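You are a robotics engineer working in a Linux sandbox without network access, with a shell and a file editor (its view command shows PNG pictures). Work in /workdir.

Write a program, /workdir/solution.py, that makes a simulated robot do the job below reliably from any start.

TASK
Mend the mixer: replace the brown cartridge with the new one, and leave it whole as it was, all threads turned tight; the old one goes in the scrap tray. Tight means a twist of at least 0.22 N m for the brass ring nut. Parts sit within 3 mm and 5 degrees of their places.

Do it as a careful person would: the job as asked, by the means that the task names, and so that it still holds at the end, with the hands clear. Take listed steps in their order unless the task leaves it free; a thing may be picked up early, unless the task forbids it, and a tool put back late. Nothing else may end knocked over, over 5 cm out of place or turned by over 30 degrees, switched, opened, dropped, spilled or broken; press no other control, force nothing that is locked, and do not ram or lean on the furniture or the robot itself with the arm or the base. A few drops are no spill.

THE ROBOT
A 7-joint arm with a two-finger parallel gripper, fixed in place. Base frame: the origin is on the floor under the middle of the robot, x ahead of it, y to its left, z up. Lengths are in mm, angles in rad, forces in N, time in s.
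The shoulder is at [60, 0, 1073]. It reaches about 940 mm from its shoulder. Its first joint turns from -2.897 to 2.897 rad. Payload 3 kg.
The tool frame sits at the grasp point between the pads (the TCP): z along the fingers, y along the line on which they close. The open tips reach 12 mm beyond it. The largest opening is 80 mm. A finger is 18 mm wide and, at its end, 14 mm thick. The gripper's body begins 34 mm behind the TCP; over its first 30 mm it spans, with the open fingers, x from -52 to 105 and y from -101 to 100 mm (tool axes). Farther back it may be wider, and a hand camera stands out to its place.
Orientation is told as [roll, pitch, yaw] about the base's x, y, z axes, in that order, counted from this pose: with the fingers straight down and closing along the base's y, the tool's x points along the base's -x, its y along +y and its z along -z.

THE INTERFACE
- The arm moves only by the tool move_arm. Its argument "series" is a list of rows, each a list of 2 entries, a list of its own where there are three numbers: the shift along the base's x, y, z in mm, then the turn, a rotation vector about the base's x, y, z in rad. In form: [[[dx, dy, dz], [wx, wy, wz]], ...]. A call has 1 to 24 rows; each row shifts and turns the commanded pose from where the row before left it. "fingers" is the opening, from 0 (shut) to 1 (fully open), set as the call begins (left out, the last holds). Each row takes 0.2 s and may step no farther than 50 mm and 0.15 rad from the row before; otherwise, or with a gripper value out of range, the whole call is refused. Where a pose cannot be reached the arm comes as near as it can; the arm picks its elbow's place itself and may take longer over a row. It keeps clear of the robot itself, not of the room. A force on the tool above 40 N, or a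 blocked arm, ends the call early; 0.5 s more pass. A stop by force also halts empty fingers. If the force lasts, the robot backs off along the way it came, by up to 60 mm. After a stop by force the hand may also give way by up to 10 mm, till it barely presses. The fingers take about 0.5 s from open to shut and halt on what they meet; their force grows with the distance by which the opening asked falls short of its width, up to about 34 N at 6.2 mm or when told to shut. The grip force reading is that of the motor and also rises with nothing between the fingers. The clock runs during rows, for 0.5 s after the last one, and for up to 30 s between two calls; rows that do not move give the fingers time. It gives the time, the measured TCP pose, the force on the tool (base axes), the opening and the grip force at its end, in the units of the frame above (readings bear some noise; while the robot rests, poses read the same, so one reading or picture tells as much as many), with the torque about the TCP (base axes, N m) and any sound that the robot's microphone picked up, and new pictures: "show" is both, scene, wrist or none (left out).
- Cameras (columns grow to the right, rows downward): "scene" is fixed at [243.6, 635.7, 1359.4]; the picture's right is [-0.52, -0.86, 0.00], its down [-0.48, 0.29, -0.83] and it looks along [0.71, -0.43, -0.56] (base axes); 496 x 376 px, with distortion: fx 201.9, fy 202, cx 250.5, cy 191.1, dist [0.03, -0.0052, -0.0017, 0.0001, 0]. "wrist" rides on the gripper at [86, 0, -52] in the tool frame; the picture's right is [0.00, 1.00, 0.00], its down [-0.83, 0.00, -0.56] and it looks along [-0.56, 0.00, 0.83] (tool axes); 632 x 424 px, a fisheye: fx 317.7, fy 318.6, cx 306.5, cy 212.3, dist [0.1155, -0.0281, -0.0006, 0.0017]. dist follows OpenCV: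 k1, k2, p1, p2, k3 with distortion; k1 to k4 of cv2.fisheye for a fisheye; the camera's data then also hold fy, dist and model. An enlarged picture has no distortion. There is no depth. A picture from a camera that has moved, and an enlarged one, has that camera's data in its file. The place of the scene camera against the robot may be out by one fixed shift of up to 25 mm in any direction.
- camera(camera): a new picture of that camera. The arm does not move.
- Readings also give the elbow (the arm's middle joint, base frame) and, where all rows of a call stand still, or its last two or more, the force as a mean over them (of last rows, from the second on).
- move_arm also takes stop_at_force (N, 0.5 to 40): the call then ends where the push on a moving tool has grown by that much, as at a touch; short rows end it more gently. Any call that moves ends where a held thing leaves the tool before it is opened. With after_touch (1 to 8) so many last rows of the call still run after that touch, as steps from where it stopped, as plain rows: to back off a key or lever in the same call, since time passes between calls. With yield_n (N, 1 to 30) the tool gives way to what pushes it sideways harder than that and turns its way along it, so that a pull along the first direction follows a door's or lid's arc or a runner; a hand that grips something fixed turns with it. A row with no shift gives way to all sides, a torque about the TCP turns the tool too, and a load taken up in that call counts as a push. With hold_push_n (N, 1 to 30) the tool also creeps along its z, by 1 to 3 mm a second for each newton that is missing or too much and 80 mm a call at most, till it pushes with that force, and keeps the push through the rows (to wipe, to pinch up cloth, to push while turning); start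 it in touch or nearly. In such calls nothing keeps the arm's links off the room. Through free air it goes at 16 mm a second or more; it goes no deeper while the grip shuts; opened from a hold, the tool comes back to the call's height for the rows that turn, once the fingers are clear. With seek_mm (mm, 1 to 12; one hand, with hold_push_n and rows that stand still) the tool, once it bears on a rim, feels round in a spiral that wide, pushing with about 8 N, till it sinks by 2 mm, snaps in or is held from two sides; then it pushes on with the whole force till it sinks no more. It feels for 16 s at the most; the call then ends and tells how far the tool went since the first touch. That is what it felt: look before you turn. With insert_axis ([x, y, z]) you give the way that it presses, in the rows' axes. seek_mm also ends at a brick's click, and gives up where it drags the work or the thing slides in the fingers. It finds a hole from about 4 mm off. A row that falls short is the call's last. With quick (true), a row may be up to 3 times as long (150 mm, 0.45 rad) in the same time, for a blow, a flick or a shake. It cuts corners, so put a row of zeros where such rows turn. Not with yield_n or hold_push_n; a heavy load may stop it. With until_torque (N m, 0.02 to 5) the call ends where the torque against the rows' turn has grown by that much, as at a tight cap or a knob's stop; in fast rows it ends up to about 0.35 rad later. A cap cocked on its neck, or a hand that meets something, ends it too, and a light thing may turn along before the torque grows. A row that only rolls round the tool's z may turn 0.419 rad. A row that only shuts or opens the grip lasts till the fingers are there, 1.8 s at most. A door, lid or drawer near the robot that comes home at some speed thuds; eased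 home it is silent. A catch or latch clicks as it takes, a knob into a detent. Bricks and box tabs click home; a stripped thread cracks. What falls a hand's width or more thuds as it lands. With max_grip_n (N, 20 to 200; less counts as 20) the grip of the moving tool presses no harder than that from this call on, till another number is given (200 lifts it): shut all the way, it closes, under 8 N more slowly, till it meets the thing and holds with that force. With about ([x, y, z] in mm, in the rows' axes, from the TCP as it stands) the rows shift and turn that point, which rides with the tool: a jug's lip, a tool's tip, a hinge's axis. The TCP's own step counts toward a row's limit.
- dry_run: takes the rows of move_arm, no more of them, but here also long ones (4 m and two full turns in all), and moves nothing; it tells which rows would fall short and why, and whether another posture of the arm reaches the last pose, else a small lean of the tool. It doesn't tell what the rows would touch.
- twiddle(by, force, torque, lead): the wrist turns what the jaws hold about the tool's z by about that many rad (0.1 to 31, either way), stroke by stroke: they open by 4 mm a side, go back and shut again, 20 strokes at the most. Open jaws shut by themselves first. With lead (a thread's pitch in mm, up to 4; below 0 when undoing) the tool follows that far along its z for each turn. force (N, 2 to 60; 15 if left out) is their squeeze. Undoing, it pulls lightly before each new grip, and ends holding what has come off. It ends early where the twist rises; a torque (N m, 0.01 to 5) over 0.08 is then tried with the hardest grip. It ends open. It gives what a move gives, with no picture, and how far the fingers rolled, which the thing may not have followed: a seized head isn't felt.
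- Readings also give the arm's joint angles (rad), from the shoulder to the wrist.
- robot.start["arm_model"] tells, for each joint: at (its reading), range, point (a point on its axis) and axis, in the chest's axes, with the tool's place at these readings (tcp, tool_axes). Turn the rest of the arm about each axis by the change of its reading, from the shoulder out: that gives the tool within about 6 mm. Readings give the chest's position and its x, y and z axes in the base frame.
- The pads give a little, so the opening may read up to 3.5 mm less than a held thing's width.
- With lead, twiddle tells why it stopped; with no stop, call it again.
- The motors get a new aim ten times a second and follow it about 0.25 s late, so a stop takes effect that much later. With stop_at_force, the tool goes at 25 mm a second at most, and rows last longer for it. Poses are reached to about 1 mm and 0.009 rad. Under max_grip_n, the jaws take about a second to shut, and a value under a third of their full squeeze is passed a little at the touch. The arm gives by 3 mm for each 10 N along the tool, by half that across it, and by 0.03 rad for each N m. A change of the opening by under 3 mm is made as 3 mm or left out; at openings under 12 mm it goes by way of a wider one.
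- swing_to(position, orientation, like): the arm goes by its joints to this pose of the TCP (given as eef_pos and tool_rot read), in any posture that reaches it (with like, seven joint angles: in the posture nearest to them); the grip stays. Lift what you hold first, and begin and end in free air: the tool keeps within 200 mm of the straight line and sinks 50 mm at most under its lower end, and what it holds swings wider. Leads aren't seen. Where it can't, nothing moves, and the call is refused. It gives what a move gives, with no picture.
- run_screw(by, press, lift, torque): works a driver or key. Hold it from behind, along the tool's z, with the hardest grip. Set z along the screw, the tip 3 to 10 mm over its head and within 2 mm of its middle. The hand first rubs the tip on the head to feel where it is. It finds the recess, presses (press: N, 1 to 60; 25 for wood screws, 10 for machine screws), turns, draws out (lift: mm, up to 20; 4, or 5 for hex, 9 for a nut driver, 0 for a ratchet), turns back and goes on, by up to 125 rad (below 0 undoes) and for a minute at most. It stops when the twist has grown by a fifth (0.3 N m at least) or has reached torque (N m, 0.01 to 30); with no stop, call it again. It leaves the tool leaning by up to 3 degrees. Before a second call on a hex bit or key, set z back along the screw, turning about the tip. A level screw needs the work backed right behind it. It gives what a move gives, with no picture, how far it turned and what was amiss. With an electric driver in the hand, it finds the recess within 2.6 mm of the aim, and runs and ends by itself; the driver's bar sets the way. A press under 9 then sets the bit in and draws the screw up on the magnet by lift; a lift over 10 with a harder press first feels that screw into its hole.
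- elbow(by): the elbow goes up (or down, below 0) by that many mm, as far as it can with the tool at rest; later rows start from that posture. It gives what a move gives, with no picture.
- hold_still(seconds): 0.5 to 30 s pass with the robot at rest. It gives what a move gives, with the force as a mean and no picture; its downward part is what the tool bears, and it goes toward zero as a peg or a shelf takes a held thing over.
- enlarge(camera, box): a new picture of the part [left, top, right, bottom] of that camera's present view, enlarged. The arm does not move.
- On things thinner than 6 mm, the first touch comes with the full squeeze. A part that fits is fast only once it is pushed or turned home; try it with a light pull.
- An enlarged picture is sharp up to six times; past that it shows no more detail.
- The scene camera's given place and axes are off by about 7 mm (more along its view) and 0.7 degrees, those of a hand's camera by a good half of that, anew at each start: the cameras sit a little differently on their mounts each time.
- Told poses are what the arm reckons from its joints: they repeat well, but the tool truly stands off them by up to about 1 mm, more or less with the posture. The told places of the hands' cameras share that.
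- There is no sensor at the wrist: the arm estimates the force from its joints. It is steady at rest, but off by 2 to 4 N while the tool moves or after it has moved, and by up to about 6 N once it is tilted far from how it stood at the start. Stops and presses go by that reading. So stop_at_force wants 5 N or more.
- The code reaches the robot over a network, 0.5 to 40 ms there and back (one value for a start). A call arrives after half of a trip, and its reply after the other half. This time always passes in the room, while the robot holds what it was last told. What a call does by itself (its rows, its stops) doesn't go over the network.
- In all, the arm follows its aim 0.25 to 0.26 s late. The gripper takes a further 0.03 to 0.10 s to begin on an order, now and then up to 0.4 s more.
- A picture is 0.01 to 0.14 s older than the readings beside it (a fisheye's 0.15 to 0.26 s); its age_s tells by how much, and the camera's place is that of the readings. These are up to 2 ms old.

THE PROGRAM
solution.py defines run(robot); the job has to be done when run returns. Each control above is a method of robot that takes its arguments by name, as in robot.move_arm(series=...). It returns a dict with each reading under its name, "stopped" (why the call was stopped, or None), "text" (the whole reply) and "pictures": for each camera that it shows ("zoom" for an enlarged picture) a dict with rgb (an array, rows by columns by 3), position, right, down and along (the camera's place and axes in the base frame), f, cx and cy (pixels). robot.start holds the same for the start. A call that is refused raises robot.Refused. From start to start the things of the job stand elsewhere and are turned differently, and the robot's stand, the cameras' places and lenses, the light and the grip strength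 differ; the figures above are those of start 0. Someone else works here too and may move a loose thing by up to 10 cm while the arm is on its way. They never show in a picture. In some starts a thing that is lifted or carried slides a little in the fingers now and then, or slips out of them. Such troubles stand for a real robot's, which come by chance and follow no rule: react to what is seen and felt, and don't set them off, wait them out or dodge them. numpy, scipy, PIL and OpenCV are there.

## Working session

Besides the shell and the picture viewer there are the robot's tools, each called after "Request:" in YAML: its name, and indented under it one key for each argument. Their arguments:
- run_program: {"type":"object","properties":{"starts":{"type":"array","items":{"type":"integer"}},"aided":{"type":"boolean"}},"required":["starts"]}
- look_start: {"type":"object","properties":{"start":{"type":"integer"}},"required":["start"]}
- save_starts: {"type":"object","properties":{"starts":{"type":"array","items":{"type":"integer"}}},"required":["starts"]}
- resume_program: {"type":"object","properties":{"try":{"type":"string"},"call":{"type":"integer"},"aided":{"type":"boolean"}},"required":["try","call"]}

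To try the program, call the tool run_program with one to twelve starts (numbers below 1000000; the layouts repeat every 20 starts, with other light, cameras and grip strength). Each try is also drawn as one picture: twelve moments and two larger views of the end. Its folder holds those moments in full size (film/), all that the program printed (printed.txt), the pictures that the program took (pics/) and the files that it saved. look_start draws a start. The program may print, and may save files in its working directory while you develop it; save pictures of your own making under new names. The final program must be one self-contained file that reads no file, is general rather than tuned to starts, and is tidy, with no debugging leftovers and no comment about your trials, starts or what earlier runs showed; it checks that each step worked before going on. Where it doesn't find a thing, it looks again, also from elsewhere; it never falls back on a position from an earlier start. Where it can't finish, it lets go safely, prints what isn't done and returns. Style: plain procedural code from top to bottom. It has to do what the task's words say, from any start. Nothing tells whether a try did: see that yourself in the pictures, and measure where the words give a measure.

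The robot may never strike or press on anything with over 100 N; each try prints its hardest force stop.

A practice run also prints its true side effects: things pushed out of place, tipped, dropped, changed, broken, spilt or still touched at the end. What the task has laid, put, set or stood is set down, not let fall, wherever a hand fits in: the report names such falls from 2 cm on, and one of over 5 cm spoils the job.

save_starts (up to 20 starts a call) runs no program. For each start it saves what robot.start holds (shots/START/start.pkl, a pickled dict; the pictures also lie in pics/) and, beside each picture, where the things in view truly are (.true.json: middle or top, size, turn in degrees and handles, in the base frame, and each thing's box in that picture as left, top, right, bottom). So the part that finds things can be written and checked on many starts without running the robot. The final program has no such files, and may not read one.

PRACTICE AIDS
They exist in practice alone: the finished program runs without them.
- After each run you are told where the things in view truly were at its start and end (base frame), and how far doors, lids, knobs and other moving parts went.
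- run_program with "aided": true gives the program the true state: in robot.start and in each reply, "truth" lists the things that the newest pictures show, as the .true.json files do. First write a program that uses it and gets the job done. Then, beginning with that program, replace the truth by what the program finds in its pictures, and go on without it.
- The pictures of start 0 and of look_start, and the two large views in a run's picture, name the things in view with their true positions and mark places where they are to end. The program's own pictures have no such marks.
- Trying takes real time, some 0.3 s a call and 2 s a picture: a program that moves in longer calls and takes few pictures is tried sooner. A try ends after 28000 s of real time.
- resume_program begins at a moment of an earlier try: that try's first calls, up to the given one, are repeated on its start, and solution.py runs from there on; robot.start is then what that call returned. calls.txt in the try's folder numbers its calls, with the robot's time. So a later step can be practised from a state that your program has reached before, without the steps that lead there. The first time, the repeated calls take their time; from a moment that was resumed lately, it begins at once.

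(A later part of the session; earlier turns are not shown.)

```bash
cd /workdir && sed -n '/===== put_on dome/,$p' runs/021_start14/log.txt | cut -c1-200 | head -50;  sed -n '/===== put_on dome/,$p' runs/021_start12/log.txt | cut -c1-200 | grep -v "^      #" | head -30; grep -n "40 N\|limit\|blocked" runs/021_start12/log.txt | cut -c1-300
```

```text
===== put_on dome
      #357 t626.2 d[0, 0, 0] w0.00 {'fingers': 1.0} <[-1.1, 0.4, 165.0] [0.2, 0.6, -0.4]> F [-0.1, -1.2, 0.0] Tz -0.21 o 79.9 0.1  
      #358 t628.7 d[-183.4, 183.8, -0.0] w0.01 {'fingers': 1.0} <[-0.5, 259.9, 165.2] [-0.2, -0.4, 0.3]> F [-0.4, -1.3, 1.8] Tz -0.15 o 79.9 0.0  
    fit p359 dome <[1.8, 260.6, 0.0] [0.0, 0.0, -0.0]> match 0.42
    share 1.00
  inspect(dome, <[0.0, 260.0, 0.0] [0.0, 0.0, -0.0]>) -> <[1.8, 260.6, 0.0] [0.0, 0.0, -0.0]> TRUE [2.2, 259.2, 0.1] yaw -0 tilt 0 [#359 cpu 0.3]
  locate(dome) -> <[1.8, 260.6, 0.0] [0.0, 0.0, -0.0]> TRUE [2.2, 259.2, 0.1] yaw -0 tilt 0 [#359 cpu 0.3]
  choose_grip(dome, <[1.8, 260.6, 0.0] [0.0, 0.0, -0.0]>) -> <[1.8, 260.6, 19.0] [0.0, 0.0, 0.0]> [#359 cpu 0.0]
      #360 t630.1 d[1.1, 2.1, -0.2] w-0.01 {'fingers': 0.92} <[1.7, 260.5, 164.7] [-0.1, 0.1, -0.2]> F [-0.5, -1.0, 2.2] Tz -0.17 o 73.6 0.1  
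      #361 t632.0 d[-0.0, 0.1, -109.7] w0.00  <[2.0, 260.9, 55.0] [-0.1, -0.0, -0.2]> F [0.2, -1.2, 2.4] Tz 0.02 o 73.6 0.1  
      #362 t634.3 d[0.1, -0.4, -36.0] w0.00 {'stop_at_force': 12} <[1.9, 260.2, 19.4] [0.2, 0.1, 0.3]> F [1.0, 0.0, 1.4] Tz 0.11 o 73.6 0.1  
      #363 t635.6 d[0, 0, 0] w0.00 {'fingers': 0.0} <[1.9, 260.2, 19.4] [0.2, 0.1, 0.3]> F [1.0, 0.0, 1.5] Tz 0.08 o 51.5 34.1  
  grip(dome, <[1.8, 260.6, 19.0] [0.0, 0.0, 0.0]>) -> True [#363 cpu 0.0]
      #364 t637.0 d[0.0, 0.0, 12.0] w0.00  <[1.2, 259.7, 31.4] [0.2, 0.0, 0.3]> F [1.3, -1.0, 1.0] Tz -0.06 o 51.5 33.9  
      #365 t638.9 d[0.0, 0.0, 134.0] w0.00  <[1.6, 260.5, 164.7] [0.2, 0.1, 0.3]> F [0.7, -0.3, 0.9] Tz -0.19 o 51.5 33.8  
  pick_up(dome) -> 0.00 [#365 cpu 0.0]
      #366 t641.4 d[183.6, -184.9, 0.0] w-0.00  <[-0.3, -1.0, 165.1] [0.2, 0.1, 0.3]> F [0.4, 0.2, 2.0] Tz -0.13 o 51.5 33.7  
    fit p367 dome <[-0.8, -1.2, 147.3] [0.1, -0.5, 0.3]> match 0.62
  pose_in_hand(dome, 0.00) -> <[-0.5, -0.3, -17.9] [-0.1, -0.6, 0.0]> TRUE [-0.1, -2.4, 146.1] yaw -0 tilt 0 [#367 cpu 0.7]
      world <[-0.8, -1.2, 147.3] [0.1, -0.5, 0.3]>
      #368 t643.6 d[-0.2, 1.6, -40.3] w-0.01  <[0.6, 0.7, 124.5] [0.2, 0.3, -0.1]> F [0.3, -0.8, 1.0] Tz -0.05 o 51.5 33.9  
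      #369 t644.7 d[0.4, -0.2, -2.7] w0.00  <[0.7, -0.3, 121.7] [0.3, 0.8, -0.1]> F [-0.5, -0.8, 1.3] Tz -0.02 o 51.5 33.9  
      #370 t646.7 d[-0.4, 0.4, -34.9] w0.00 {'stop_at_force': 9} <[1.3, -0.3, 110.4] [0.3, 1.0, 0.0]> F [-0.1, -0.7, 1.2] Tz 0.02 o 51.2 33.2 STOP stopped in row 8: the force on the tool changed by as
      #371 t647.8 d[-0.8, -0.1, 14.4] w-0.00  <[0.5, 0.4, 124.3] [-0.2, 0.4, 0.0]> F [0.3, 0.1, 0.6] Tz -0.17 o 51.2 34.0  
      #372 t648.9 d[0.2, -0.0, -2.5] w-0.00  <[0.3, 0.6, 122.2] [-0.2, 0.4, 0.0]> F [-0.4, 0.6, 1.2] Tz -0.02 o 51.2 33.4  
      #373 t652.2 d[0.5, -0.0, -35.4] w-0.00 {'stop_at_force': 9} <[0.7, 0.4, 95.9] [0.3, 0.3, 0.0]> F [-0.8, -0.8, 1.3] Tz -0.01 o 51.2 33.7 STOP stopped in row 14: the force on the tool changed by a
      #374 t653.6 d[0.8, 0.6, 28.9] w-0.00  <[1.4, 0.1, 124.4] [0.3, 0.7, 0.0]> F [1.4, -1.6, 0.6] Tz -0.22 o 51.2 34.2  
      #375 t654.7 d[0.1, 0.3, -2.6] w-0.00  <[2.4, 0.2, 121.6] [0.3, 0.7, 0.0]> F [0.9, -1.2, 1.2] Tz -0.01 o 51.2 34.0  
      #376 t656.6 d[-0.5, -0.5, -34.8] w-0.00 {'stop_at_force': 9} <[1.8, -0.1, 110.9] [-0.2, 0.8, 0.0]> F [-0.3, -1.1, 1.0] Tz 0.04 o 51.2 33.6 STOP stopped in row 7: the force on the tool changed by
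      #377 t657.7 d[-1.7, -1.3, 13.9] w-0.00  <[-0.7, 0.2, 124.7] [0.2, 0.2, 0.0]> F [0.4, -1.1, 0.4] Tz -0.08 o 51.2 33.7  
      #378 t658.8 d[0.2, 0.3, -2.9] w-0.00  <[0.2, 0.6, 122.1] [0.3, 0.7, 0.0]> F [0.5, -0.5, 0.9] Tz 0.01 o 51.2 33.4  
      #379 t662.1 d[-0.1, -0.6, -35.3] w-0.00 {'stop_at_force': 9} <[0.7, 0.4, 95.8] [0.3, 0.6, 0.0]> F [-0.1, -1.0, 1.1] Tz 0.03 o 51.2 34.0 STOP stopped in row 14: the force on the tool changed by a
  lower_into_place(dome, <[0.7, 0.2, 91.9] [0.1, 0.6, 0.0]>) -> True [#379 cpu 0.0]
      #380 t663.0 d[0.0, 0.0, -2.0] w0.00  <[0.5, 0.4, 95.5] [0.2, 0.5, 0.0]> F [-1.4, -1.8, 5.3] Tz 0.05 o 51.2 33.9  
      #381 t663.9 d[0.0, 0.0, -2.0] w0.00  <[0.8, 0.2, 95.3] [0.1, 0.4, 0.0]> F [-0.7, -1.0, 9.2] Tz 0.02 o 51.2 34.0  
      #382 t664.8 d[0.0, 0.0, -2.0] w0.00  <[0.8, -0.2, 95.5] [0.1, 0.3, 0.0]> F [-2.2, -1.9, 14.2] Tz 0.01 o 51.2 33.7  
      #383 t665.7 d[0.0, 0.0, -2.0] w0.00  <[0.3, 0.2, 94.3] [0.1, 0.3, 0.0]> F [-3.9, -2.6, 16.2] Tz 0.03 o 51.2 33.4  ['heard: snap']
  press_home(dome, <[0.7, 0.2, 91.9] [0.1, 0.6, 0.0]>) -> False [#383 cpu 0.0]
      #384 t666.6 d[0.0, 0.0, 6.5] w0.00  <[0.3, 0.1, 94.3] [0.1, 0.4, 0.0]> F [-1.0, -1.3, 3.0] Tz 0.09 o 51.2 34.2  
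      #385 t667.8 d[0, 0, 0] w0.00 {'fingers': 0.92} <[0.3, 0.7, 93.2] [0.1, 0.7, 0.1]> F [-0.6, -0.1, 0.5] Tz 0.06 o 73.3 0.0  
      #386 t669.1 d[0.0, 0.0, 70.7] w0.00  <[-0.3, 0.4, 164.7] [0.1, 0.6, 0.0]> F [-0.7, -1.1, -0.7] Tz -0.12 o 73.3 0.0  
  install(dome, 0.00) -> False [#386 cpu 0.7]
      #387 t670.0 d[0, 0, 0] w0.00 {'fingers': 1.0} <[-0.3, 0.4, 164.7] [0.1, 0.6, 0.0]> F [-0.7, -1.1, -0.5] Tz -0.1 o 79.9 0.1  
      #388 t671.1 d[-0.2, -0.8, 0.0] w-0.00 {'fingers': 1.0} <[-0.4, 0.3, 164.7] [0.0, 0.1, 0.0]> F [-0.1, -1.2, -0.7] Tz -0.05 o 79.9 0.0  
    fit p389 dome <[-0.6, 0.0, 76.8] [-0.0, -0.9, 0.0]> match 0.60
    share 0.90
  inspect(dome, <[0.0, -0.0, 74.0] [0.0, 0.0, -0.0]>) -> <[-0.6, 0.0, 76.8] [-0.0, -0.9, 0.0]> TRUE [-0.1, -1.0, 74.1] yaw -0 tilt 0 [#389 cpu 0.5]
  locate(dome) -> <[-0.6, 0.0, 76.8] [-0.0, -0.9, 0.0]> TRUE [-0.1, -1.0, 74.1] yaw -0 tilt 0 [#389 cpu 0.5]
  choose_grip(dome, <[-0.6, 0.0, 76.8] [-0.0, -0.9, 0.0]>) -> <[-0.6, 0.0, 95.8] [0.0, 0.0, 0.0]> [#389 cpu 0.0]
      #390 t672.8 d[0.1, -0.4, 0.3] w-0.00 {'fingers': 0.92} <[-0.3, -0.5, 164.5] [-0.5, 0.2, 0.0]> F [0.0, -1.1, 0.0] Tz 0.0 o 72.9 0.2  
===== put_on dome
    fit p349 dome <[-158.4, 440.8, 0.0] [0.0, 0.0, -0.0]> match 0.44
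    share 1.00
  inspect(dome, <[-160.0, 440.0, 0.0] [0.0, 0.0, 0.0]>) -> <[-158.4, 440.8, 0.0] [0.0, 0.0, -0.0]> TRUE [-158.4, 440.5, 0.1] yaw 0 tilt 0 [#349 cpu 0.3]
  locate(dome) -> <[-158.4, 440.8, 0.0] [0.0, 0.0, -0.0]> TRUE [-158.4, 440.5, 0.1] yaw 0 tilt 0 [#349 cpu 0.3]
  choose_grip(dome, <[-158.4, 440.8, 0.0] [0.0, 0.0, -0.0]>) -> <[-158.4, 440.8, 19.0] [0.0, 0.0, 0.0]> [#349 cpu 0.0]
  grip(dome, <[-158.4, 440.8, 19.0] [0.0, 0.0, 0.0]>) -> True [#353 cpu 0.0]
  pick_up(dome) -> 0.00 [#355 cpu 0.0]
    fit p357 dome <[-0.4, 0.2, 147.3] [0.0, -0.7, 0.4]> match 0.73
  pose_in_hand(dome, 0.00) -> <[-1.0, 0.0, -17.4] [-0.1, -0.8, 0.0]> TRUE [-0.3, -0.5, 146.1] yaw 0 tilt 0 [#357 cpu 0.6]
      world <[-0.4, 0.2, 147.3] [0.0, -0.7, 0.4]>
  lower_into_place(dome, <[1.3, -0.1, 91.4] [0.1, 0.8, 0.0]>) -> True [#363 cpu 0.0]
  press_home(dome, <[1.3, -0.1, 91.4] [0.1, 0.8, 0.0]>) -> True [#369 cpu 0.0]
  install(dome, 0.00) -> True [#372 cpu 0.6]
    fit p375 dome <[-0.7, 0.2, 76.9] [0.1, -1.1, -0.0]> match 0.60
    share 0.79
  inspect(dome, <[0.0, 0.0, 74.0] [0.0, 0.0, 0.0]>) -> <[-0.7, 0.2, 76.9] [0.1, -1.1, -0.0]> TRUE [-0.3, -0.5, 74.1] yaw 0 tilt 0 [#375 cpu 0.5]
  locate(dome) -> <[-0.7, 0.2, 76.9] [0.1, -1.1, -0.0]> TRUE [-0.3, -0.5, 74.1] yaw 0 tilt 0 [#375 cpu 0.5]
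  choose_grip(dome, <[-0.7, 0.2, 76.9] [0.1, -1.1, -0.0]>) -> <[-0.7, 0.2, 95.9] [0.0, 0.0, -0.0]> [#375 cpu 0.0]
  grip(dome, <[-0.7, 0.2, 95.9] [0.0, 0.0, -0.0]>) -> True [#379 cpu 0.0]
  pick_up(dome) -> 0.00 [#381 cpu 0.0]
    fit p383 dome <[-0.6, -0.2, 145.1] [0.1, -0.7, 0.3]> match 0.70
  pose_in_hand(dome, 0.00) -> <[0.3, -0.0, -19.9] [-0.0, -0.9, 0.0]> TRUE [-0.3, -0.5, 143.1] yaw 0 tilt 0 [#383 cpu 0.6]
      world <[-0.6, -0.2, 145.1] [0.1, -0.7, 0.3]>
  lower_into_place(dome, <[0.1, 0.0, 93.9] [0.0, 0.9, -0.0]>) -> True [#395 cpu 0.0]
  press_home(dome, <[0.1, 0.0, 93.9] [0.0, 0.9, -0.0]>) -> True [#400 cpu 0.0]
  install(dome, 0.00) -> True [#403 cpu 0.7]
    fit p406 dome <[-0.9, 0.2, 77.0] [0.1, -1.0, -0.0]> match 0.60
    share 0.79
  inspect(dome, <[0.0, 0.0, 74.0] [0.0, 0.0, 0.0]>) -> <[-0.9, 0.2, 77.0] [0.1, -1.0, -0.0]> TRUE [-0.3, -0.5, 74.1] yaw -1 tilt 0 [#406 cpu 0.7]
270:      #186 t340.6 d[0, 0, 0] w0.00 {'fingers': 0.0} <[-1.3, -0.2, 120.3] [-0.0, -0.2, 0.0]> F [0.5, -0.5, 0.7] Tz -0.05 o 9.4 28.5 STOP stopped in row 1: the force on the tool passed its limit at 40 N (the readings are from af ['stops so far: 1, the hardest at 40 N']
272:      #187 t343.1 d[0.0, 0.0, 28.0] w0.00  <[-1.3, -0.2, 148.0] [-0.0, -0.3, 0.0]> F [0.4, 0.1, -0.2] Tz -0.13 o 9.4 28.8  ['stops so far: 1, the hardest at 40 N']
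273:      #188 t343.9 d[0.0, 0.0, 16.7] w0.00  <[-1.6, -0.2, 164.1] [0.1, -0.1, 0.0]> F [1.0, -0.2, -1.0] Tz 0.09 o 9.4 29.2  ['stops so far: 1, the hardest at 40 N']
275:      #189 t345.0 d[1.3, 0.2, 0.0] w-0.00  <[0.1, 0.0, 165.1] [-0.0, -0.2, 0.0]> F [1.5, 0.0, 0.3] Tz 0.04 o 9.4 29.1  ['stops so far: 1, the hardest at 40 N']
279:      #191 t346.8 d[-1.1, -0.0, -12.4] w-0.00  <[-0.6, 0.1, 152.6] [-0.1, 0.3, 0.0]> F [0.2, 0.1, 0.5] Tz -0.04 o 9.4 29.4  ['stops so far: 1, the hardest at 40 N']
280:      #192 t347.9 d[-0.4, -0.1, -2.9] w-0.00  <[-1.9, -0.2, 149.3] [-0.1, 0.3, 0.0]> F [0.3, 0.2, 0.5] Tz 0.05 o 9.4 28.9  ['stops so far: 1, the hardest at 40 N']
281:      #193 t350.6 d[0.9, 0.2, -34.6] w-0.00 {'stop_at_force': 9} <[-1.1, 0.0, 129.8] [0.1, -0.1, 0.0]> F [0.7, -1.2, -5.4] Tz 0.01 o 9.4 28.8 STOP stopped in row 11: the force on the tool changed by as much as was asked; the commanded po ['stops so far: 1, the hardest at 40 N']
283:      #194 t351.6 d[0.0, 0.0, -2.0] w0.00  <[-1.0, 0.0, 129.9] [0.1, -0.1, 0.0]> F [0.1, -0.9, -3.7] Tz 0.02 o 9.4 28.8  ['stops so far: 1, the hardest at 40 N']
284:      #195 t352.5 d[0.0, 0.0, -2.0] w0.00  <[-1.0, 0.0, 129.9] [0.1, -0.1, 0.0]> F [-0.4, -0.6, 1.6] Tz 0.03 o 9.4 28.6  ['stops so far: 1, the hardest at 40 N']
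285:      #196 t353.4 d[0.0, 0.0, -2.0] w0.00  <[-1.0, -0.1, 129.9] [0.1, -0.1, 0.0]> F [-1.2, -0.3, 5.7] Tz 0.02 o 9.4 28.7  ['stops so far: 1, the hardest at 40 N']
286:      #197 t354.4 d[0.0, 0.0, -2.0] w0.00  <[-0.7, -0.2, 128.9] [0.1, -0.2, 0.0]> F [-1.8, 0.0, 8.3] Tz 0.12 o 9.4 28.4  ['stops so far: 1, the hardest at 40 N']
287:      #198 t355.3 d[0.0, 0.0, -2.0] w0.00  <[-0.7, -0.2, 128.9] [0.1, -0.2, 0.0]> F [-3.6, 0.8, 11.5] Tz 0.11 o 9.4 29.0  ['stops so far: 1, the hardest at 40 N']
288:      #199 t356.2 d[0.0, 0.0, -2.0] w0.00  <[-0.7, -0.2, 128.5] [0.1, -0.1, 0.0]> F [-5.0, 1.5, 14.8] Tz 0.14 o 9.4 28.7  ['stops so far: 1, the hardest at 40 N']
289:      #200 t357.2 d[0.0, 0.0, -2.0] w0.00  <[-0.9, -0.4, 126.2] [0.1, -0.1, 0.0]> F [-5.2, 1.5, 15.1] Tz -0.02 o 9.4 29.0  ['stops so far: 1, the hardest at 40 N']
290:      #201 t358.1 d[0.0, 0.0, -2.0] w0.00  <[-0.8, -0.3, 124.6] [0.1, -0.2, 0.0]> F [-5.4, 1.9, 15.3] Tz -0.04 o 9.4 29.1  ['stops so far: 1, the hardest at 40 N']
291:      #202 t359.1 d[0.0, 0.0, -2.0] w0.00  <[-0.7, -0.3, 123.4] [0.1, -0.2, 0.0]> F [-5.5, 2.4, 15.8] Tz 0.02 o 9.4 29.0  ['stops so far: 1, the hardest at 40 N']
292:      #203 t360.0 d[0.0, 0.0, -2.0] w0.00  <[-1.0, -0.2, 121.4] [0.1, -0.2, 0.0]> F [-5.4, 2.1, 15.6] Tz -0.08 o 9.4 29.0  ['stops so far: 1, the hardest at 40 N']
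293:      #204 t360.9 d[0.0, 0.0, -2.0] w0.00  <[-0.8, -0.4, 120.2] [-0.0, -0.2, 0.0]> F [-6.8, 3.0, 16.8] Tz -0.04 o 9.4 29.2  ['stops so far: 1, the hardest at 40 N']
294:      #205 t361.9 d[0.0, 0.0, -2.0] w0.00  <[-0.8, -0.4, 120.2] [-0.0, -0.2, 0.0]> F [-8.1, 3.6, 20.1] Tz -0.04 o 9.4 28.7  ['stops so far: 1, the hardest at 40 N']
295:      #206 t362.8 d[0.0, 0.0, -2.0] w0.00  <[-0.8, -0.4, 120.2] [-0.0, -0.3, 0.0]> F [-9.9, 4.5, 23.7] Tz -0.03 o 9.4 29.1  ['stops so far: 1, the hardest at 40 N']
296:      #207 t363.8 d[0.0, 0.0, -2.0] w0.00  <[-0.8, -0.4, 120.2] [0.0, -0.4, 0.0]> F [-11.5, 5.2, 27.3] Tz -0.02 o 9.4 28.6  ['stops so far: 1, the hardest at 40 N']
297:      #208 t364.7 d[0.0, 0.0, -2.0] w0.00  <[-0.8, -0.4, 120.1] [-0.1, -0.4, 0.0]> F [-13.1, 6.0, 30.9] Tz -0.01 o 9.4 29.3  ['stops so far: 1, the hardest at 40 N']
298:      #209 t365.6 d[0.0, 0.0, -2.0] w0.00  <[-0.8, -0.4, 120.1] [-0.1, -0.5, 0.0]> F [-14.6, 6.7, 34.5] Tz -0.03 o 9.4 28.9  ['stops so far: 1, the hardest at 40 N']
300:      #210 t366.8 d[0.0, 0.0, 13.8] w0.00  <[-0.8, -0.4, 120.1] [-0.1, -0.5, 0.0]> F [-5.0, 2.0, 10.5] Tz -0.03 o 9.7 28.5  ['stops so far: 1, the hardest at 40 N']
301:      #211 t368.8 d[0, 0, 0] w0.00 {'fingers': 0.4} <[-0.8, -0.4, 120.1] [-0.1, -0.5, 0.0]> F [0.6, -0.2, 0.2] Tz -0.04 o 31.5 0.0  ['stops so far: 1, the hardest at 40 N']
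302:      #212 t369.9 d[0.0, 0.0, 53.4] w0.00  <[-1.0, -0.3, 167.4] [0.3, 0.1, 0.0]> F [0.4, -0.7, 0.6] Tz 0.01 o 31.5 0.0  ['stops so far: 1, the hardest at 40 N']
304:      #213 t371.2 d[0, 0, 0] w0.00 {'fingers': 1.0} <[-1.0, -0.4, 167.6] [0.3, 0.1, 0.0]> F [0.6, -0.7, 1.1] Tz 0.04 o 79.8 0.1  ['stops so far: 1, the hardest at 40 N']
305:      #214 t372.4 d[1.1, -0.0, 0.0] w-0.00 {'fingers': 1.0} <[0.5, 0.0, 167.8] [0.3, 0.1, 0.0]> F [-0.3, -0.7, 0.5] Tz 0.01 o 79.8 0.1  ['stops so far: 1, the hardest at 40 N']
312:      #216 t374.0 d[0, 0, 0] w0.00 {'fingers': 1.0} <[0.5, -0.1, 167.8] [0.3, 0.1, 0.0]> F [-0.3, -0.7, 0.5] Tz 0.01 o 79.8 0.2  ['stops so far: 1, the hardest at 40 N']
313:      #217 t377.8 d[-20.4, 480.0, -2.8] w-0.00 {'fingers': 1.0} <[-21.3, 480.3, 164.4] [-0.3, 0.0, 0.0]> F [0.1, -0.5, 0.2] Tz -0.06 o 79.8 0.1  ['stops so far: 1, the hardest at 40 N']
319:      #219 t379.4 d[2.4, -0.6, 0.6] w-0.00 {'fingers': 0.87} <[-18.3, 479.7, 165.6] [0.2, 0.1, -0.1]> F [-0.1, -0.2, 2.0] Tz -0.15 o 69.7 0.2  ['stops so far: 1, the hardest at 40 N']
320:      #220 t381.4 d[-0.6, -0.0, -112.1] w0.00  <[-18.8, 479.4, 53.7] [0.2, 0.1, 0.0]> F [0.8, -1.0, 0.4] Tz 0.0 o 69.7 0.0  ['stops so far: 1, the hardest at 40 N']
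321:      #221 t383.7 d[-0.1, 0.3, -36.2] w-0.00 {'stop_at_force': 12} <[-18.6, 479.6, 17.4] [-0.3, -0.1, -0.1]> F [0.3, -0.1, 1.2] Tz -0.08 o 69.7 0.1  ['stops so far: 1, the hardest at 40 N']
322:      #222 t385.0 d[0, 0, 0] w0.00 {'fingers': 0.0} <[-18.6, 479.5, 17.4] [-0.3, -0.1, -0.1]> F [0.5, 0.0, 1.2] Tz -0.09 o 47.1 29.0  ['stops so far: 1, the hardest at 40 N']
324:      #223 t386.4 d[0.0, 0.0, 12.0] w0.00  <[-18.7, 479.8, 29.2] [-0.3, 0.0, -0.1]> F [-0.3, -0.3, -1.0] Tz -0.18 o 47.1 28.7  ['stops so far: 1, the hardest at 40 N']
325:      #224 t388.3 d[0.0, 0.0, 135.5] w0.00  <[-19.1, 479.8, 164.8] [-0.3, 0.0, -0.1]> F [0.4, -0.8, -0.8] Tz -0.07 o 47.1 29.1  ['stops so far: 1, the hardest at 40 N']
327:      #225 t392.1 d[18.9, -479.7, 0.0] w-0.00  <[-0.3, -0.9, 165.2] [-0.5, -0.1, -0.1]> F [1.2, -0.5, -1.1] Tz 0.13 o 47.1 28.6  ['stops so far: 1, the hardest at 40 N']
331:      #227 t394.3 d[1.7, 0.8, -40.2] w0.00  <[1.6, 0.2, 125.4] [-0.0, -0.1, 0.4]> F [0.9, -0.7, 0.0] Tz 0.11 o 47.1 29.4  ['stops so far: 1, the hardest at 40 N']
332:      #228 t395.4 d[-0.2, -0.3, -3.4] w-0.01  <[1.4, 0.2, 121.4] [-0.5, -0.2, -0.1]> F [0.6, -0.1, 0.6] Tz 0.13 o 47.1 28.9  ['stops so far: 1, the hardest at 40 N']
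333:      #229 t398.6 d[-0.0, -0.3, -34.4] w0.00 {'stop_at_force': 9} <[1.4, -0.1, 97.6] [-0.1, -0.2, -0.2]> F [-0.1, 0.3, 0.8] Tz -0.14 o 46.9 29.3 STOP stopped in row 13: the force on the tool changed by as much as was asked; the commanded po ['stops so far: 1, the hardest at 40 N']
< truncated lines 121-270 >
...he hardest at 40 N']
534:      #388 t669.3 d[-0.2, -0.7, -3.4] w-0.00  <[0.7, -0.5, 123.2] [-0.0, 0.7, 0.2]> F [0.9, -1.4, 0.2] Tz -0.02 o 51.3 28.8  ['stops so far: 1, the hardest at 40 N']
535:      #389 t671.5 d[-0.6, 0.5, -34.3] w-0.00 {'stop_at_force': 9} <[0.4, -0.4, 111.0] [0.1, 0.9, -0.3]> F [0.8, -1.5, 0.0] Tz 0.05 o 51.3 28.8 STOP stopped in row 8: the force on the tool changed by as much as was asked; the commanded pos ['stops so far: 1, the hardest at 40 N']
536:      #390 t672.9 d[0.7, 0.4, 15.9] w0.00  <[1.2, -0.5, 127.1] [0.1, 0.8, 0.2]> F [1.3, -0.6, 0.5] Tz 0.0 o 51.3 28.6  ['stops so far: 1, the hardest at 40 N']
537:      #391 t674.0 d[-0.1, 0.5, -3.2] w-0.00  <[1.1, 0.6, 124.6] [0.1, 0.8, 0.2]> F [0.7, -0.8, 0.4] Tz -0.11 o 51.3 29.4  ['stops so far: 1, the hardest at 40 N']
538:      #392 t676.2 d[0.0, -0.6, -35.7] w-0.00 {'stop_at_force': 9} <[1.0, 0.1, 110.9] [0.0, 1.3, -0.3]> F [-0.6, -0.1, 0.3] Tz -0.08 o 51.3 29.7 STOP stopped in row 8: the force on the tool changed by as much as was asked; the commanded pos ['stops so far: 1, the hardest at 40 N']
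539:      #393 t677.5 d[-1.9, -0.1, 16.0] w0.00  <[-1.1, 0.3, 126.9] [-0.1, 0.8, 0.1]> F [0.7, -0.5, -0.6] Tz -0.04 o 51.3 28.9  ['stops so far: 1, the hardest at 40 N']
540:      #394 t678.7 d[0.2, -0.3, -3.0] w-0.00  <[-1.3, 0.3, 124.4] [-0.1, 0.8, 0.1]> F [0.7, -0.3, -0.1] Tz -0.03 o 51.3 29.5  ['stops so far: 1, the hardest at 40 N']
541:      #395 t682.1 d[0.4, -0.3, -35.5] w-0.00 {'stop_at_force': 9} <[-0.0, -0.4, 97.5] [-0.1, 0.5, 0.1]> F [-0.2, -0.4, 2.7] Tz -0.1 o 51.3 28.4 STOP stopped in row 14: the force on the tool changed by as much as was asked; the commanded po ['stops so far: 1, the hardest at 40 N']
543:      #396 t683.0 d[0.0, 0.0, -2.0] w0.00  <[0.1, -0.2, 97.0] [-0.2, 0.8, -0.5]> F [-0.4, -0.7, 6.6] Tz -0.23 o 51.3 29.0  ['stops so far: 1, the hardest at 40 N']
544:      #397 t684.0 d[0.0, 0.0, -2.0] w0.00  <[-0.0, -0.3, 97.0] [-0.2, 0.7, -0.4]> F [0.3, -0.1, 8.2] Tz -0.21 o 51.3 29.2  ['stops so far: 1, the hardest at 40 N']
545:      #398 t684.9 d[0.0, 0.0, -2.0] w0.00  <[-0.0, -0.2, 96.9] [-0.2, 0.6, -0.5]> F [-0.3, -0.8, 11.5] Tz -0.24 o 51.3 28.8  ['stops so far: 1, the hardest at 40 N']
546:      #399 t685.9 d[0.0, 0.0, -2.0] w0.00  <[0.1, -0.3, 96.7] [-0.3, 0.5, -0.5]> F [-2.2, -0.5, 15.0] Tz -0.25 o 51.3 29.0  ['stops so far: 1, the hardest at 40 N']
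547:      #400 t686.8 d[0.0, 0.0, -2.0] w0.00  <[-0.5, 0.0, 95.6] [-0.3, 0.5, -0.5]> F [-4.0, 2.0, 17.6] Tz 0.04 o 51.3 28.9  ['heard: snap', 'stops so far: 1, the hardest at 40 N']
549:      #401 t687.7 d[0.0, 0.0, 7.0] w0.00  <[-0.5, 0.1, 95.6] [-0.3, 0.6, -0.5]> F [-1.2, 0.0, 5.0] Tz 0.0 o 51.3 29.1  ['stops so far: 1, the hardest at 40 N']
550:      #402 t689.3 d[0, 0, 0] w0.00 {'fingers': 0.92} <[-0.6, 0.1, 95.5] [-0.3, 0.8, -0.5]> F [1.3, -0.9, 0.1] Tz 0.08 o 73.4 0.1  ['stops so far: 1, the hardest at 40 N']
551:      #403 t690.6 d[0.0, 0.0, 70.4] w0.00  <[-0.8, 0.4, 163.7] [0.2, 0.9, 0.0]> F [0.3, -0.7, 0.9] Tz -0.07 o 73.4 0.1  ['stops so far: 1, the hardest at 40 N']
553:      #404 t691.8 d[0, 0, 0] w0.00 {'fingers': 1.0} <[-0.6, 0.2, 164.0] [0.2, 0.9, 0.0]> F [0.4, -1.1, 1.6] Tz -0.1 o 80.0 0.0  ['stops so far: 1, the hardest at 40 N']
554:      #405 t692.9 d[0.0, 0.4, 0.0] w-0.00 {'fingers': 1.0} <[-0.4, 0.3, 163.9] [0.2, 0.5, -0.3]> F [0.1, -1.1, 1.0] Tz 0.01 o 80.0 0.0  ['stops so far: 1, the hardest at 40 N']
560:      #407 t694.8 d[-0.4, -0.2, 1.1] w0.00 {'fingers': 0.92} <[-0.7, 0.7, 165.0] [-0.2, 0.0, 0.2]> F [0.2, -0.8, 0.5] Tz 0.04 o 72.9 0.1  ['stops so far: 1, the hardest at 40 N']
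561:      #408 t696.2 d[-0.1, -0.6, -33.1] w-0.00  <[-1.3, -0.4, 131.8] [0.3, 0.0, -0.3]> F [1.2, -0.7, -0.3] Tz -0.02 o 72.9 0.0  ['stops so far: 1, the hardest at 40 N']
562:      #409 t698.5 d[0.5, 0.5, -35.9] w0.00 {'stop_at_force': 12} <[-0.7, 0.5, 96.1] [-0.2, -0.1, 0.2]> F [0.3, -1.2, 0.8] Tz -0.03 o 72.9 0.0  ['stops so far: 1, the hardest at 40 N']
563:      #410 t699.8 d[0, 0, 0] w0.00 {'fingers': 0.0} <[-0.5, 0.0, 96.1] [-0.2, -0.1, 0.1]> F [1.4, -3.5, 0.7] Tz -0.02 o 51.3 28.9  ['stops so far: 1, the hardest at 40 N']
565:      #411 t702.4 d[0.0, 0.0, 28.0] w0.00  <[-0.5, 0.9, 123.7] [-0.2, -0.1, 0.1]> F [1.2, -0.9, 0.3] Tz -0.03 o 51.3 29.1  ['heard: pop', 'stops so far: 1, the hardest at 40 N']
566:      #412 t703.5 d[0.0, 0.0, 41.0] w0.00  <[-0.6, 1.0, 164.8] [-0.2, -0.1, 0.1]> F [0.2, -1.0, 0.1] Tz 0.03 o 51.3 28.8  ['stops so far: 1, the hardest at 40 N']
568:      #413 t704.6 d[0.9, -0.2, 0.0] w0.00  <[0.3, 0.4, 165.0] [-0.2, -0.1, 0.1]> F [0.2, -1.3, 0.7] Tz 0.01 o 51.3 29.3  ['stops so far: 1, the hardest at 40 N']
572:      #415 t706.8 d[-0.1, -0.2, -37.7] w-0.00  <[0.3, 0.4, 127.6] [-0.4, 0.8, 0.1]> F [0.3, -1.3, 1.0] Tz 0.04 o 51.3 29.0  ['stops so far: 1, the hardest at 40 N']
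573:      #416 t707.9 d[-0.1, -0.2, -3.3] w-0.00  <[-0.1, 0.4, 124.2] [-0.3, 0.4, -0.4]> F [0.2, -0.3, 0.9] Tz 0.13 o 51.3 29.1  ['stops so far: 1, the hardest at 40 N']
574:      #417 t711.3 d[0.3, -0.2, -34.9] w0.01 {'stop_at_force': 9} <[0.3, -0.1, 98.1] [-0.4, 0.1, 0.1]> F [0.2, -0.4, 3.3] Tz -0.03 o 51.3 29.1 STOP stopped in row 14: the force on the tool changed by as much as was asked; the commanded po ['stops so far: 1, the hardest at 40 N']
576:      #418 t712.2 d[0.0, 0.0, -2.0] w0.00  <[0.3, -0.2, 97.9] [0.0, 0.5, 0.1]> F [-1.9, 0.9, 6.8] Tz -0.1 o 51.3 29.0  ['stops so far: 1, the hardest at 40 N']
577:      #419 t713.2 d[0.0, 0.0, -2.0] w0.00  <[0.2, -0.3, 97.2] [-0.0, 0.4, 0.1]> F [-2.7, 1.3, 8.4] Tz -0.06 o 51.3 29.1  ['stops so far: 1, the hardest at 40 N']
578:      #420 t714.1 d[0.0, 0.0, -2.0] w0.00  <[0.2, -0.3, 97.1] [-0.0, 0.4, 0.1]> F [-4.5, 2.1, 12.5] Tz -0.07 o 51.3 29.0  ['stops so far: 1, the hardest at 40 N']
579:      #421 t715.0 d[0.0, 0.0, -2.0] w0.00  <[0.2, -0.3, 97.0] [-0.0, 0.4, 0.1]> F [-6.2, 3.0, 16.3] Tz -0.06 o 51.3 28.7  ['stops so far: 1, the hardest at 40 N']
580:      #422 t716.0 d[0.0, 0.0, -2.0] w0.00  <[0.1, -0.3, 96.8] [-0.1, 0.4, 0.0]> F [-7.5, 3.7, 19.8] Tz -0.14 o 51.3 28.8  ['heard: snap', 'stops so far: 1, the hardest at 40 N']
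582:      #423 t716.9 d[0.0, 0.0, 7.9] w0.00  <[-0.2, 0.2, 96.0] [-0.1, 0.3, 0.0]> F [-0.7, 0.6, 3.5] Tz -0.06 o 51.3 29.2  ['stops so far: 1, the hardest at 40 N']
583:      #424 t718.5 d[0, 0, 0] w0.00 {'fingers': 0.92} <[-0.4, 0.2, 96.0] [-0.2, 0.1, 0.0]> F [1.6, -0.6, -0.2] Tz -0.11 o 73.4 0.1  ['stops so far: 1, the hardest at 40 N']
584:      #425 t719.8 d[0.0, 0.0, 69.0] w0.00  <[-0.1, 0.4, 164.4] [-0.3, 0.5, 0.0]> F [0.1, 0.0, 1.1] Tz 0.0 o 73.4 0.0  ['stops so far: 1, the hardest at 40 N']
586:      #426 t721.0 d[0, 0, 0] w0.00 {'fingers': 1.0} <[0.1, 0.3, 164.0] [-0.3, 0.5, 0.0]> F [0.3, -0.6, 1.0] Tz -0.1 o 80.0 0.0  ['stops so far: 1, the hardest at 40 N']
587:      #427 t722.1 d[-0.3, 0.1, 0.0] w-0.00 {'fingers': 1.0} <[0.1, 0.2, 164.0] [0.2, 0.6, 0.0]> F [0.1, -1.3, 0.5] Tz -0.15 o 80.0 0.1  ['stops so far: 1, the hardest at 40 N']
593:      #429 t723.9 d[-0.5, 0.0, 1.0] w-0.00 {'fingers': 0.92} <[-0.0, 0.1, 165.1] [0.3, 0.1, 0.0]> F [0.0, -1.6, 0.6] Tz -0.22 o 72.9 0.1  ['stops so far: 1, the hardest at 40 N']
594:      #430 t725.2 d[-0.4, 0.1, -33.4] w-0.00  <[-0.7, 0.1, 131.3] [-0.2, 0.0, 0.0]> F [0.4, -1.2, 0.2] Tz 0.06 o 72.9 0.1  ['stops so far: 1, the hardest at 40 N']
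595:      #431 t727.5 d[0.3, 0.1, -35.6] w-0.00 {'stop_at_force': 12} <[-0.8, 0.1, 96.2] [-0.2, 0.0, 0.0]> F [1.1, -1.1, 1.0] Tz -0.14 o 72.9 0.0  ['stops so far: 1, the hardest at 40 N']
596:      #432 t729.3 d[0, 0, 0] w0.00 {'fingers': 0.0} <[-0.8, 0.1, 96.3] [-0.2, 0.0, 0.0]> F [1.1, -1.1, 0.9] Tz -0.16 o 51.3 28.9  ['stops so far: 1, the hardest at 40 N']
598:      #433 t731.8 d[0.0, 0.0, 28.0] w0.00  <[-0.8, 0.5, 123.9] [-0.2, 0.0, 0.0]> F [0.7, -0.4, -0.7] Tz 0.09 o 51.3 28.6  ['heard: pop', 'stops so far: 1, the hardest at 40 N']
599:      #434 t732.9 d[0.0, 0.0, 41.2] w0.00  <[-0.5, 0.4, 164.9] [-0.2, 0.1, 0.0]> F [0.0, -1.4, -0.5] Tz 0.06 o 51.3 28.7  ['stops so far: 1, the hardest at 40 N']
601:      #435 t734.1 d[0.5, -0.3, 0.0] w0.00  <[-0.4, 0.3, 164.8] [-0.2, 0.0, 0.0]> F [0.0, -1.5, -0.3] Tz 0.08 o 51.3 29.2  ['stops so far: 1, the hardest at 40 N']
605:      #437 t736.1 d[0.6, -0.3, -37.5] w-0.00  <[0.3, -0.3, 128.0] [-0.3, 0.6, 0.0]> F [0.5, -0.5, -0.7] Tz -0.07 o 51.3 28.9  ['stops so far: 1, the hardest at 40 N']
606:      #438 t737.2 d[-0.1, 0.3, -3.7] w-0.00  <[0.1, -0.3, 124.5] [-0.3, 0.6, 0.0]> F [0.0, -1.1, 0.3] Tz 0.06 o 51.3 29.0  ['stops so far: 1, the hardest at 40 N']
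607:      #439 t740.8 d[0.1, 0.3, -35.2] w-0.00 {'stop_at_force': 9} <[-0.2, -0.2, 97.3] [-0.3, 0.5, 0.0]> F [-1.5, -0.3, 1.6] Tz -0.04 o 51.3 29.0 STOP stopped in row 15: the force on the tool changed by as much as was asked; the commanded po ['stops so far: 1, the hardest at 40 N']
609:      #440 t741.7 d[0.0, 0.0, -2.0] w0.00  <[-0.2, -0.2, 97.1] [-0.3, 0.4, 0.0]> F [-2.5, 0.2, 4.5] Tz -0.04 o 51.3 29.0  ['stops so far: 1, the hardest at 40 N']
610:      #441 t742.6 d[0.0, 0.0, -2.0] w0.00  <[-0.1, -0.3, 97.1] [-0.3, 0.4, 0.0]> F [-4.1, 1.0, 8.2] Tz -0.05 o 51.3 29.3  ['stops so far: 1, the hardest at 40 N']
611:      #442 t743.6 d[0.0, 0.0, -2.0] w0.00  <[-0.1, -0.3, 97.0] [-0.3, 0.4, 0.0]> F [-5.8, 1.8, 11.9] Tz -0.04 o 51.3 29.6  ['stops so far: 1, the hardest at 40 N']
612:      #443 t744.5 d[0.0, 0.0, -2.0] w0.00  <[-0.1, -0.3, 96.9] [-0.3, 0.3, 0.0]> F [-7.7, 2.7, 15.8] Tz -0.06 o 51.3 29.4  ['stops so far: 1, the hardest at 40 N']
613:      #444 t745.5 d[0.0, 0.0, -2.0] w0.00  <[-0.1, -0.3, 96.9] [-0.3, 0.3, 0.0]> F [-9.4, 3.6, 19.5] Tz -0.07 o 51.3 28.8  ['stops so far: 1, the hardest at 40 N']
614:      #445 t746.4 d[0.0, 0.0, -2.0] w0.00  <[-0.5, 0.0, 96.2] [-0.3, 0.3, 0.0]> F [-10.7, 4.6, 19.3] Tz -0.15 o 51.3 29.0  ['heard: snap', 'stops so far: 1, the hardest at 40 N']
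616:      #446 t747.3 d[0.0, 0.0, 7.7] w0.00  <[-0.5, 0.0, 96.2] [-0.3, 0.4, 0.0]> F [-6.1, 1.6, 7.3] Tz -0.12 o 51.3 29.3  ['stops so far: 1, the hardest at 40 N']
617:      #447 t748.9 d[0, 0, 0] w0.00 {'fingers': 0.92} <[-0.6, 0.0, 96.2] [-0.3, 0.4, 0.0]> F [-0.2, -0.2, 0.6] Tz -0.11 o 73.4 0.0  ['stops so far: 1, the hardest at 40 N']
618:      #448 t750.2 d[0.0, 0.0, 72.0] w0.00  <[-0.1, 0.5, 164.5] [-0.4, 0.9, 0.0]> F [0.5, 0.4, -0.1] Tz -0.07 o 73.4 0.2  ['stops so far: 1, the hardest at 40 N']
620:      #449 t751.4 d[0, 0, 0] w0.00 {'fingers': 1.0} <[-0.0, -0.1, 164.7] [-0.1, 1.0, 0.1]> F [-0.3, 0.2, 0.3] Tz 0.11 o 80.0 0.0  ['stops so far: 1, the hardest at 40 N']
621:      #450 t752.5 d[0.2, 0.2, 0.0] w-0.00 {'fingers': 1.0} <[0.2, 0.0, 164.6] [-0.0, 0.5, 0.1]> F [0.0, 0.1, -0.3] Tz 0.03 o 80.0 0.1  ['stops so far: 1, the hardest at 40 N']
627:      #452 t754.4 d[-1.0, -0.0, 0.4] w-0.00 {'fingers': 0.92} <[-0.7, -0.2, 165.3] [0.1, 0.0, 0.1]> F [0.7, -1.2, -0.8] Tz -0.05 o 72.9 0.0  ['stops so far: 1, the hardest at 40 N']
628:      #453 t755.7 d[-0.1, 0.2, -33.4] w-0.00  <[-0.9, 0.2, 132.0] [0.1, 0.0, 0.0]> F [0.8, -0.4, -0.3] Tz -0.06 o 72.9 0.0  ['stops so far: 1, the hardest at 40 N']
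629:      #454 t758.0 d[0.1, -0.2, -36.1] w-0.00 {'stop_at_force': 12} <[-0.8, 0.1, 95.3] [0.1, 0.0, 0.1]> F [0.5, -0.6, 0.0] Tz -0.17 o 72.9 0.1  ['stops so far: 1, the hardest at 40 N']
630:      #455 t759.4 d[0, 0, 0] w0.00 {'fingers': 0.0} <[-0.8, -0.2, 95.5] [0.1, 0.0, 0.0]> F [0.6, -0.5, -0.1] Tz -0.04 o 51.3 29.1  ['stops so far: 1, the hardest at 40 N']
632:      #456 t761.9 d[0.0, 0.0, 28.0] w0.00  <[-1.1, 0.3, 123.4] [0.1, 0.0, 0.0]> F [0.7, -0.5, -0.3] Tz -0.13 o 51.3 28.6  ['heard: pop', 'stops so far: 1, the hardest at 40 N']
633:      #457 t763.0 d[0.0, 0.0, 41.1] w0.00  <[-0.8, 0.2, 165.3] [0.1, 0.0, 0.0]> F [0.5, -0.1, 0.2] Tz 0.08 o 51.3 29.1  ['stops so far: 1, the hardest at 40 N']
635:      #458 t764.2 d[0.9, -0.0, 0.0] w0.00  <[0.1, 0.5, 165.2] [0.1, 0.0, 0.0]> F [0.4, -0.6, 0.1] Tz -0.02 o 51.3 28.8  ['stops so far: 1, the hardest at 40 N']
639:      #460 t766.4 d[-0.3, -0.5, -38.8] w-0.00  <[-0.4, 0.0, 126.6] [-0.4, 0.5, 0.0]> F [1.0, -0.6, 0.0] Tz 0.0 o 51.3 28.8  ['stops so far: 1, the hardest at 40 N']
640:      #461 t767.5 d[0.2, -0.0, -3.2] w-0.00  <[-0.3, 0.2, 123.1] [0.1, 0.6, 0.0]> F [1.1, -1.0, 0.0] Tz -0.13 o 51.3 29.0  ['stops so far: 1, the hardest at 40 N']
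641:      #462 t770.7 d[0.1, -0.2, -34.7] w-0.00 {'stop_at_force': 9} <[-0.2, -0.4, 96.9] [0.1, 0.5, 0.0]> F [0.8, -1.6, 0.9] Tz 0.02 o 51.3 29.0 STOP stopped in row 13: the force on the tool changed by as much as was asked; the commanded po ['stops so far: 1, the hardest at 40 N']
643:      #463 t771.6 d[0.0, 0.0, -2.0] w0.00  <[-0.1, -0.3, 96.8] [0.0, 0.8, 0.0]> F [-0.5, -0.6, 3.9] Tz -0.05 o 51.3 28.2  ['stops so far: 1, the hardest at 40 N']
644:      #464 t772.5 d[0.0, 0.0, -2.0] w0.00  <[-0.0, -0.4, 96.7] [0.0, 0.7, 0.0]> F [-2.4, 0.0, 8.0] Tz -0.07 o 51.3 29.4  ['stops so far: 1, the hardest at 40 N']
645:      #465 t773.5 d[0.0, 0.0, -2.0] w0.00  <[-0.0, -0.4, 96.5] [0.0, 0.7, 0.0]> F [-4.2, 0.9, 11.8] Tz -0.05 o 51.3 28.9  ['stops so far: 1, the hardest at 40 N']
646:      #466 t774.4 d[0.0, 0.0, -2.0] w0.00  <[-0.0, -0.4, 96.5] [0.0, 0.6, 0.0]> F [-5.8, 1.6, 15.5] Tz -0.07 o 51.3 29.0  ['stops so far: 1, the hardest at 40 N']
647:      #467 t775.4 d[0.0, 0.0, -2.0] w0.00  <[-0.0, -0.4, 96.4] [-0.1, 0.7, 0.0]> F [-7.4, 2.5, 19.2] Tz -0.08 o 51.3 29.0  ['stops so far: 1, the hardest at 40 N']
648:      #468 t776.3 d[0.0, 0.0, -2.0] w0.00  <[-0.4, -0.2, 95.5] [0.0, 0.6, 0.0]> F [-8.3, 3.4, 20.7] Tz 0.13 o 51.3 29.1  ['heard: snap', 'stops so far: 1, the hardest at 40 N']
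650:      #469 t777.2 d[0.0, 0.0, 8.3] w0.00  <[-0.5, -0.2, 95.5] [-0.1, 0.6, 0.0]> F [-2.6, 0.8, 6.6] Tz 0.13 o 51.3 28.5  ['stops so far: 1, the hardest at 40 N']
651:      #470 t778.8 d[0, 0, 0] w0.00 {'fingers': 0.92} <[-0.5, -0.1, 95.5] [-0.1, 0.6, 0.0]> F [1.4, -1.1, -0.1] Tz 0.14 o 73.4 0.0  ['stops so far: 1, the hardest at 40 N']
652:      #471 t780.1 d[0.0, 0.0, 71.8] w0.00  <[-0.3, -0.4, 164.7] [-0.1, 0.6, 0.0]> F [0.9, -0.6, 0.3] Tz 0.12 o 73.4 0.1  ['stops so far: 1, the hardest at 40 N']
654:      #472 t781.1 d[0, 0, 0] w0.00 {'fingers': 1.0} <[-0.1, -0.4, 164.9] [-0.2, 1.0, 0.0]> F [1.2, -0.2, 1.3] Tz -0.08 o 80.0 0.1  ['stops so far: 1, the hardest at 40 N']
655:      #473 t782.2 d[0.2, 0.4, 0.0] w-0.00 {'fingers': 1.0} <[0.2, -0.3, 164.8] [-0.1, 0.5, 0.0]> F [0.6, -0.9, 0.8] Tz -0.02 o 80.0 0.0  ['stops so far: 1, the hardest at 40 N']
660:      #475 t783.8 d[0, 0, 0] w0.00 {'fingers': 1.0} <[0.1, -0.3, 164.8] [-0.1, 0.5, 0.0]> F [0.6, -0.9, 0.9] Tz -0.04 o 80.0 0.1  ['stops so far: 1, the hardest at 40 N']
664:END {'name': 'red limit ring', 'centre': [677.0, -300.0, 837.0], 'size': [33.0, 33.0, 10.0], 'yaw': -89.0, 'tilt': 0, 'foot_top_z': [832.0, 842.0]}
```

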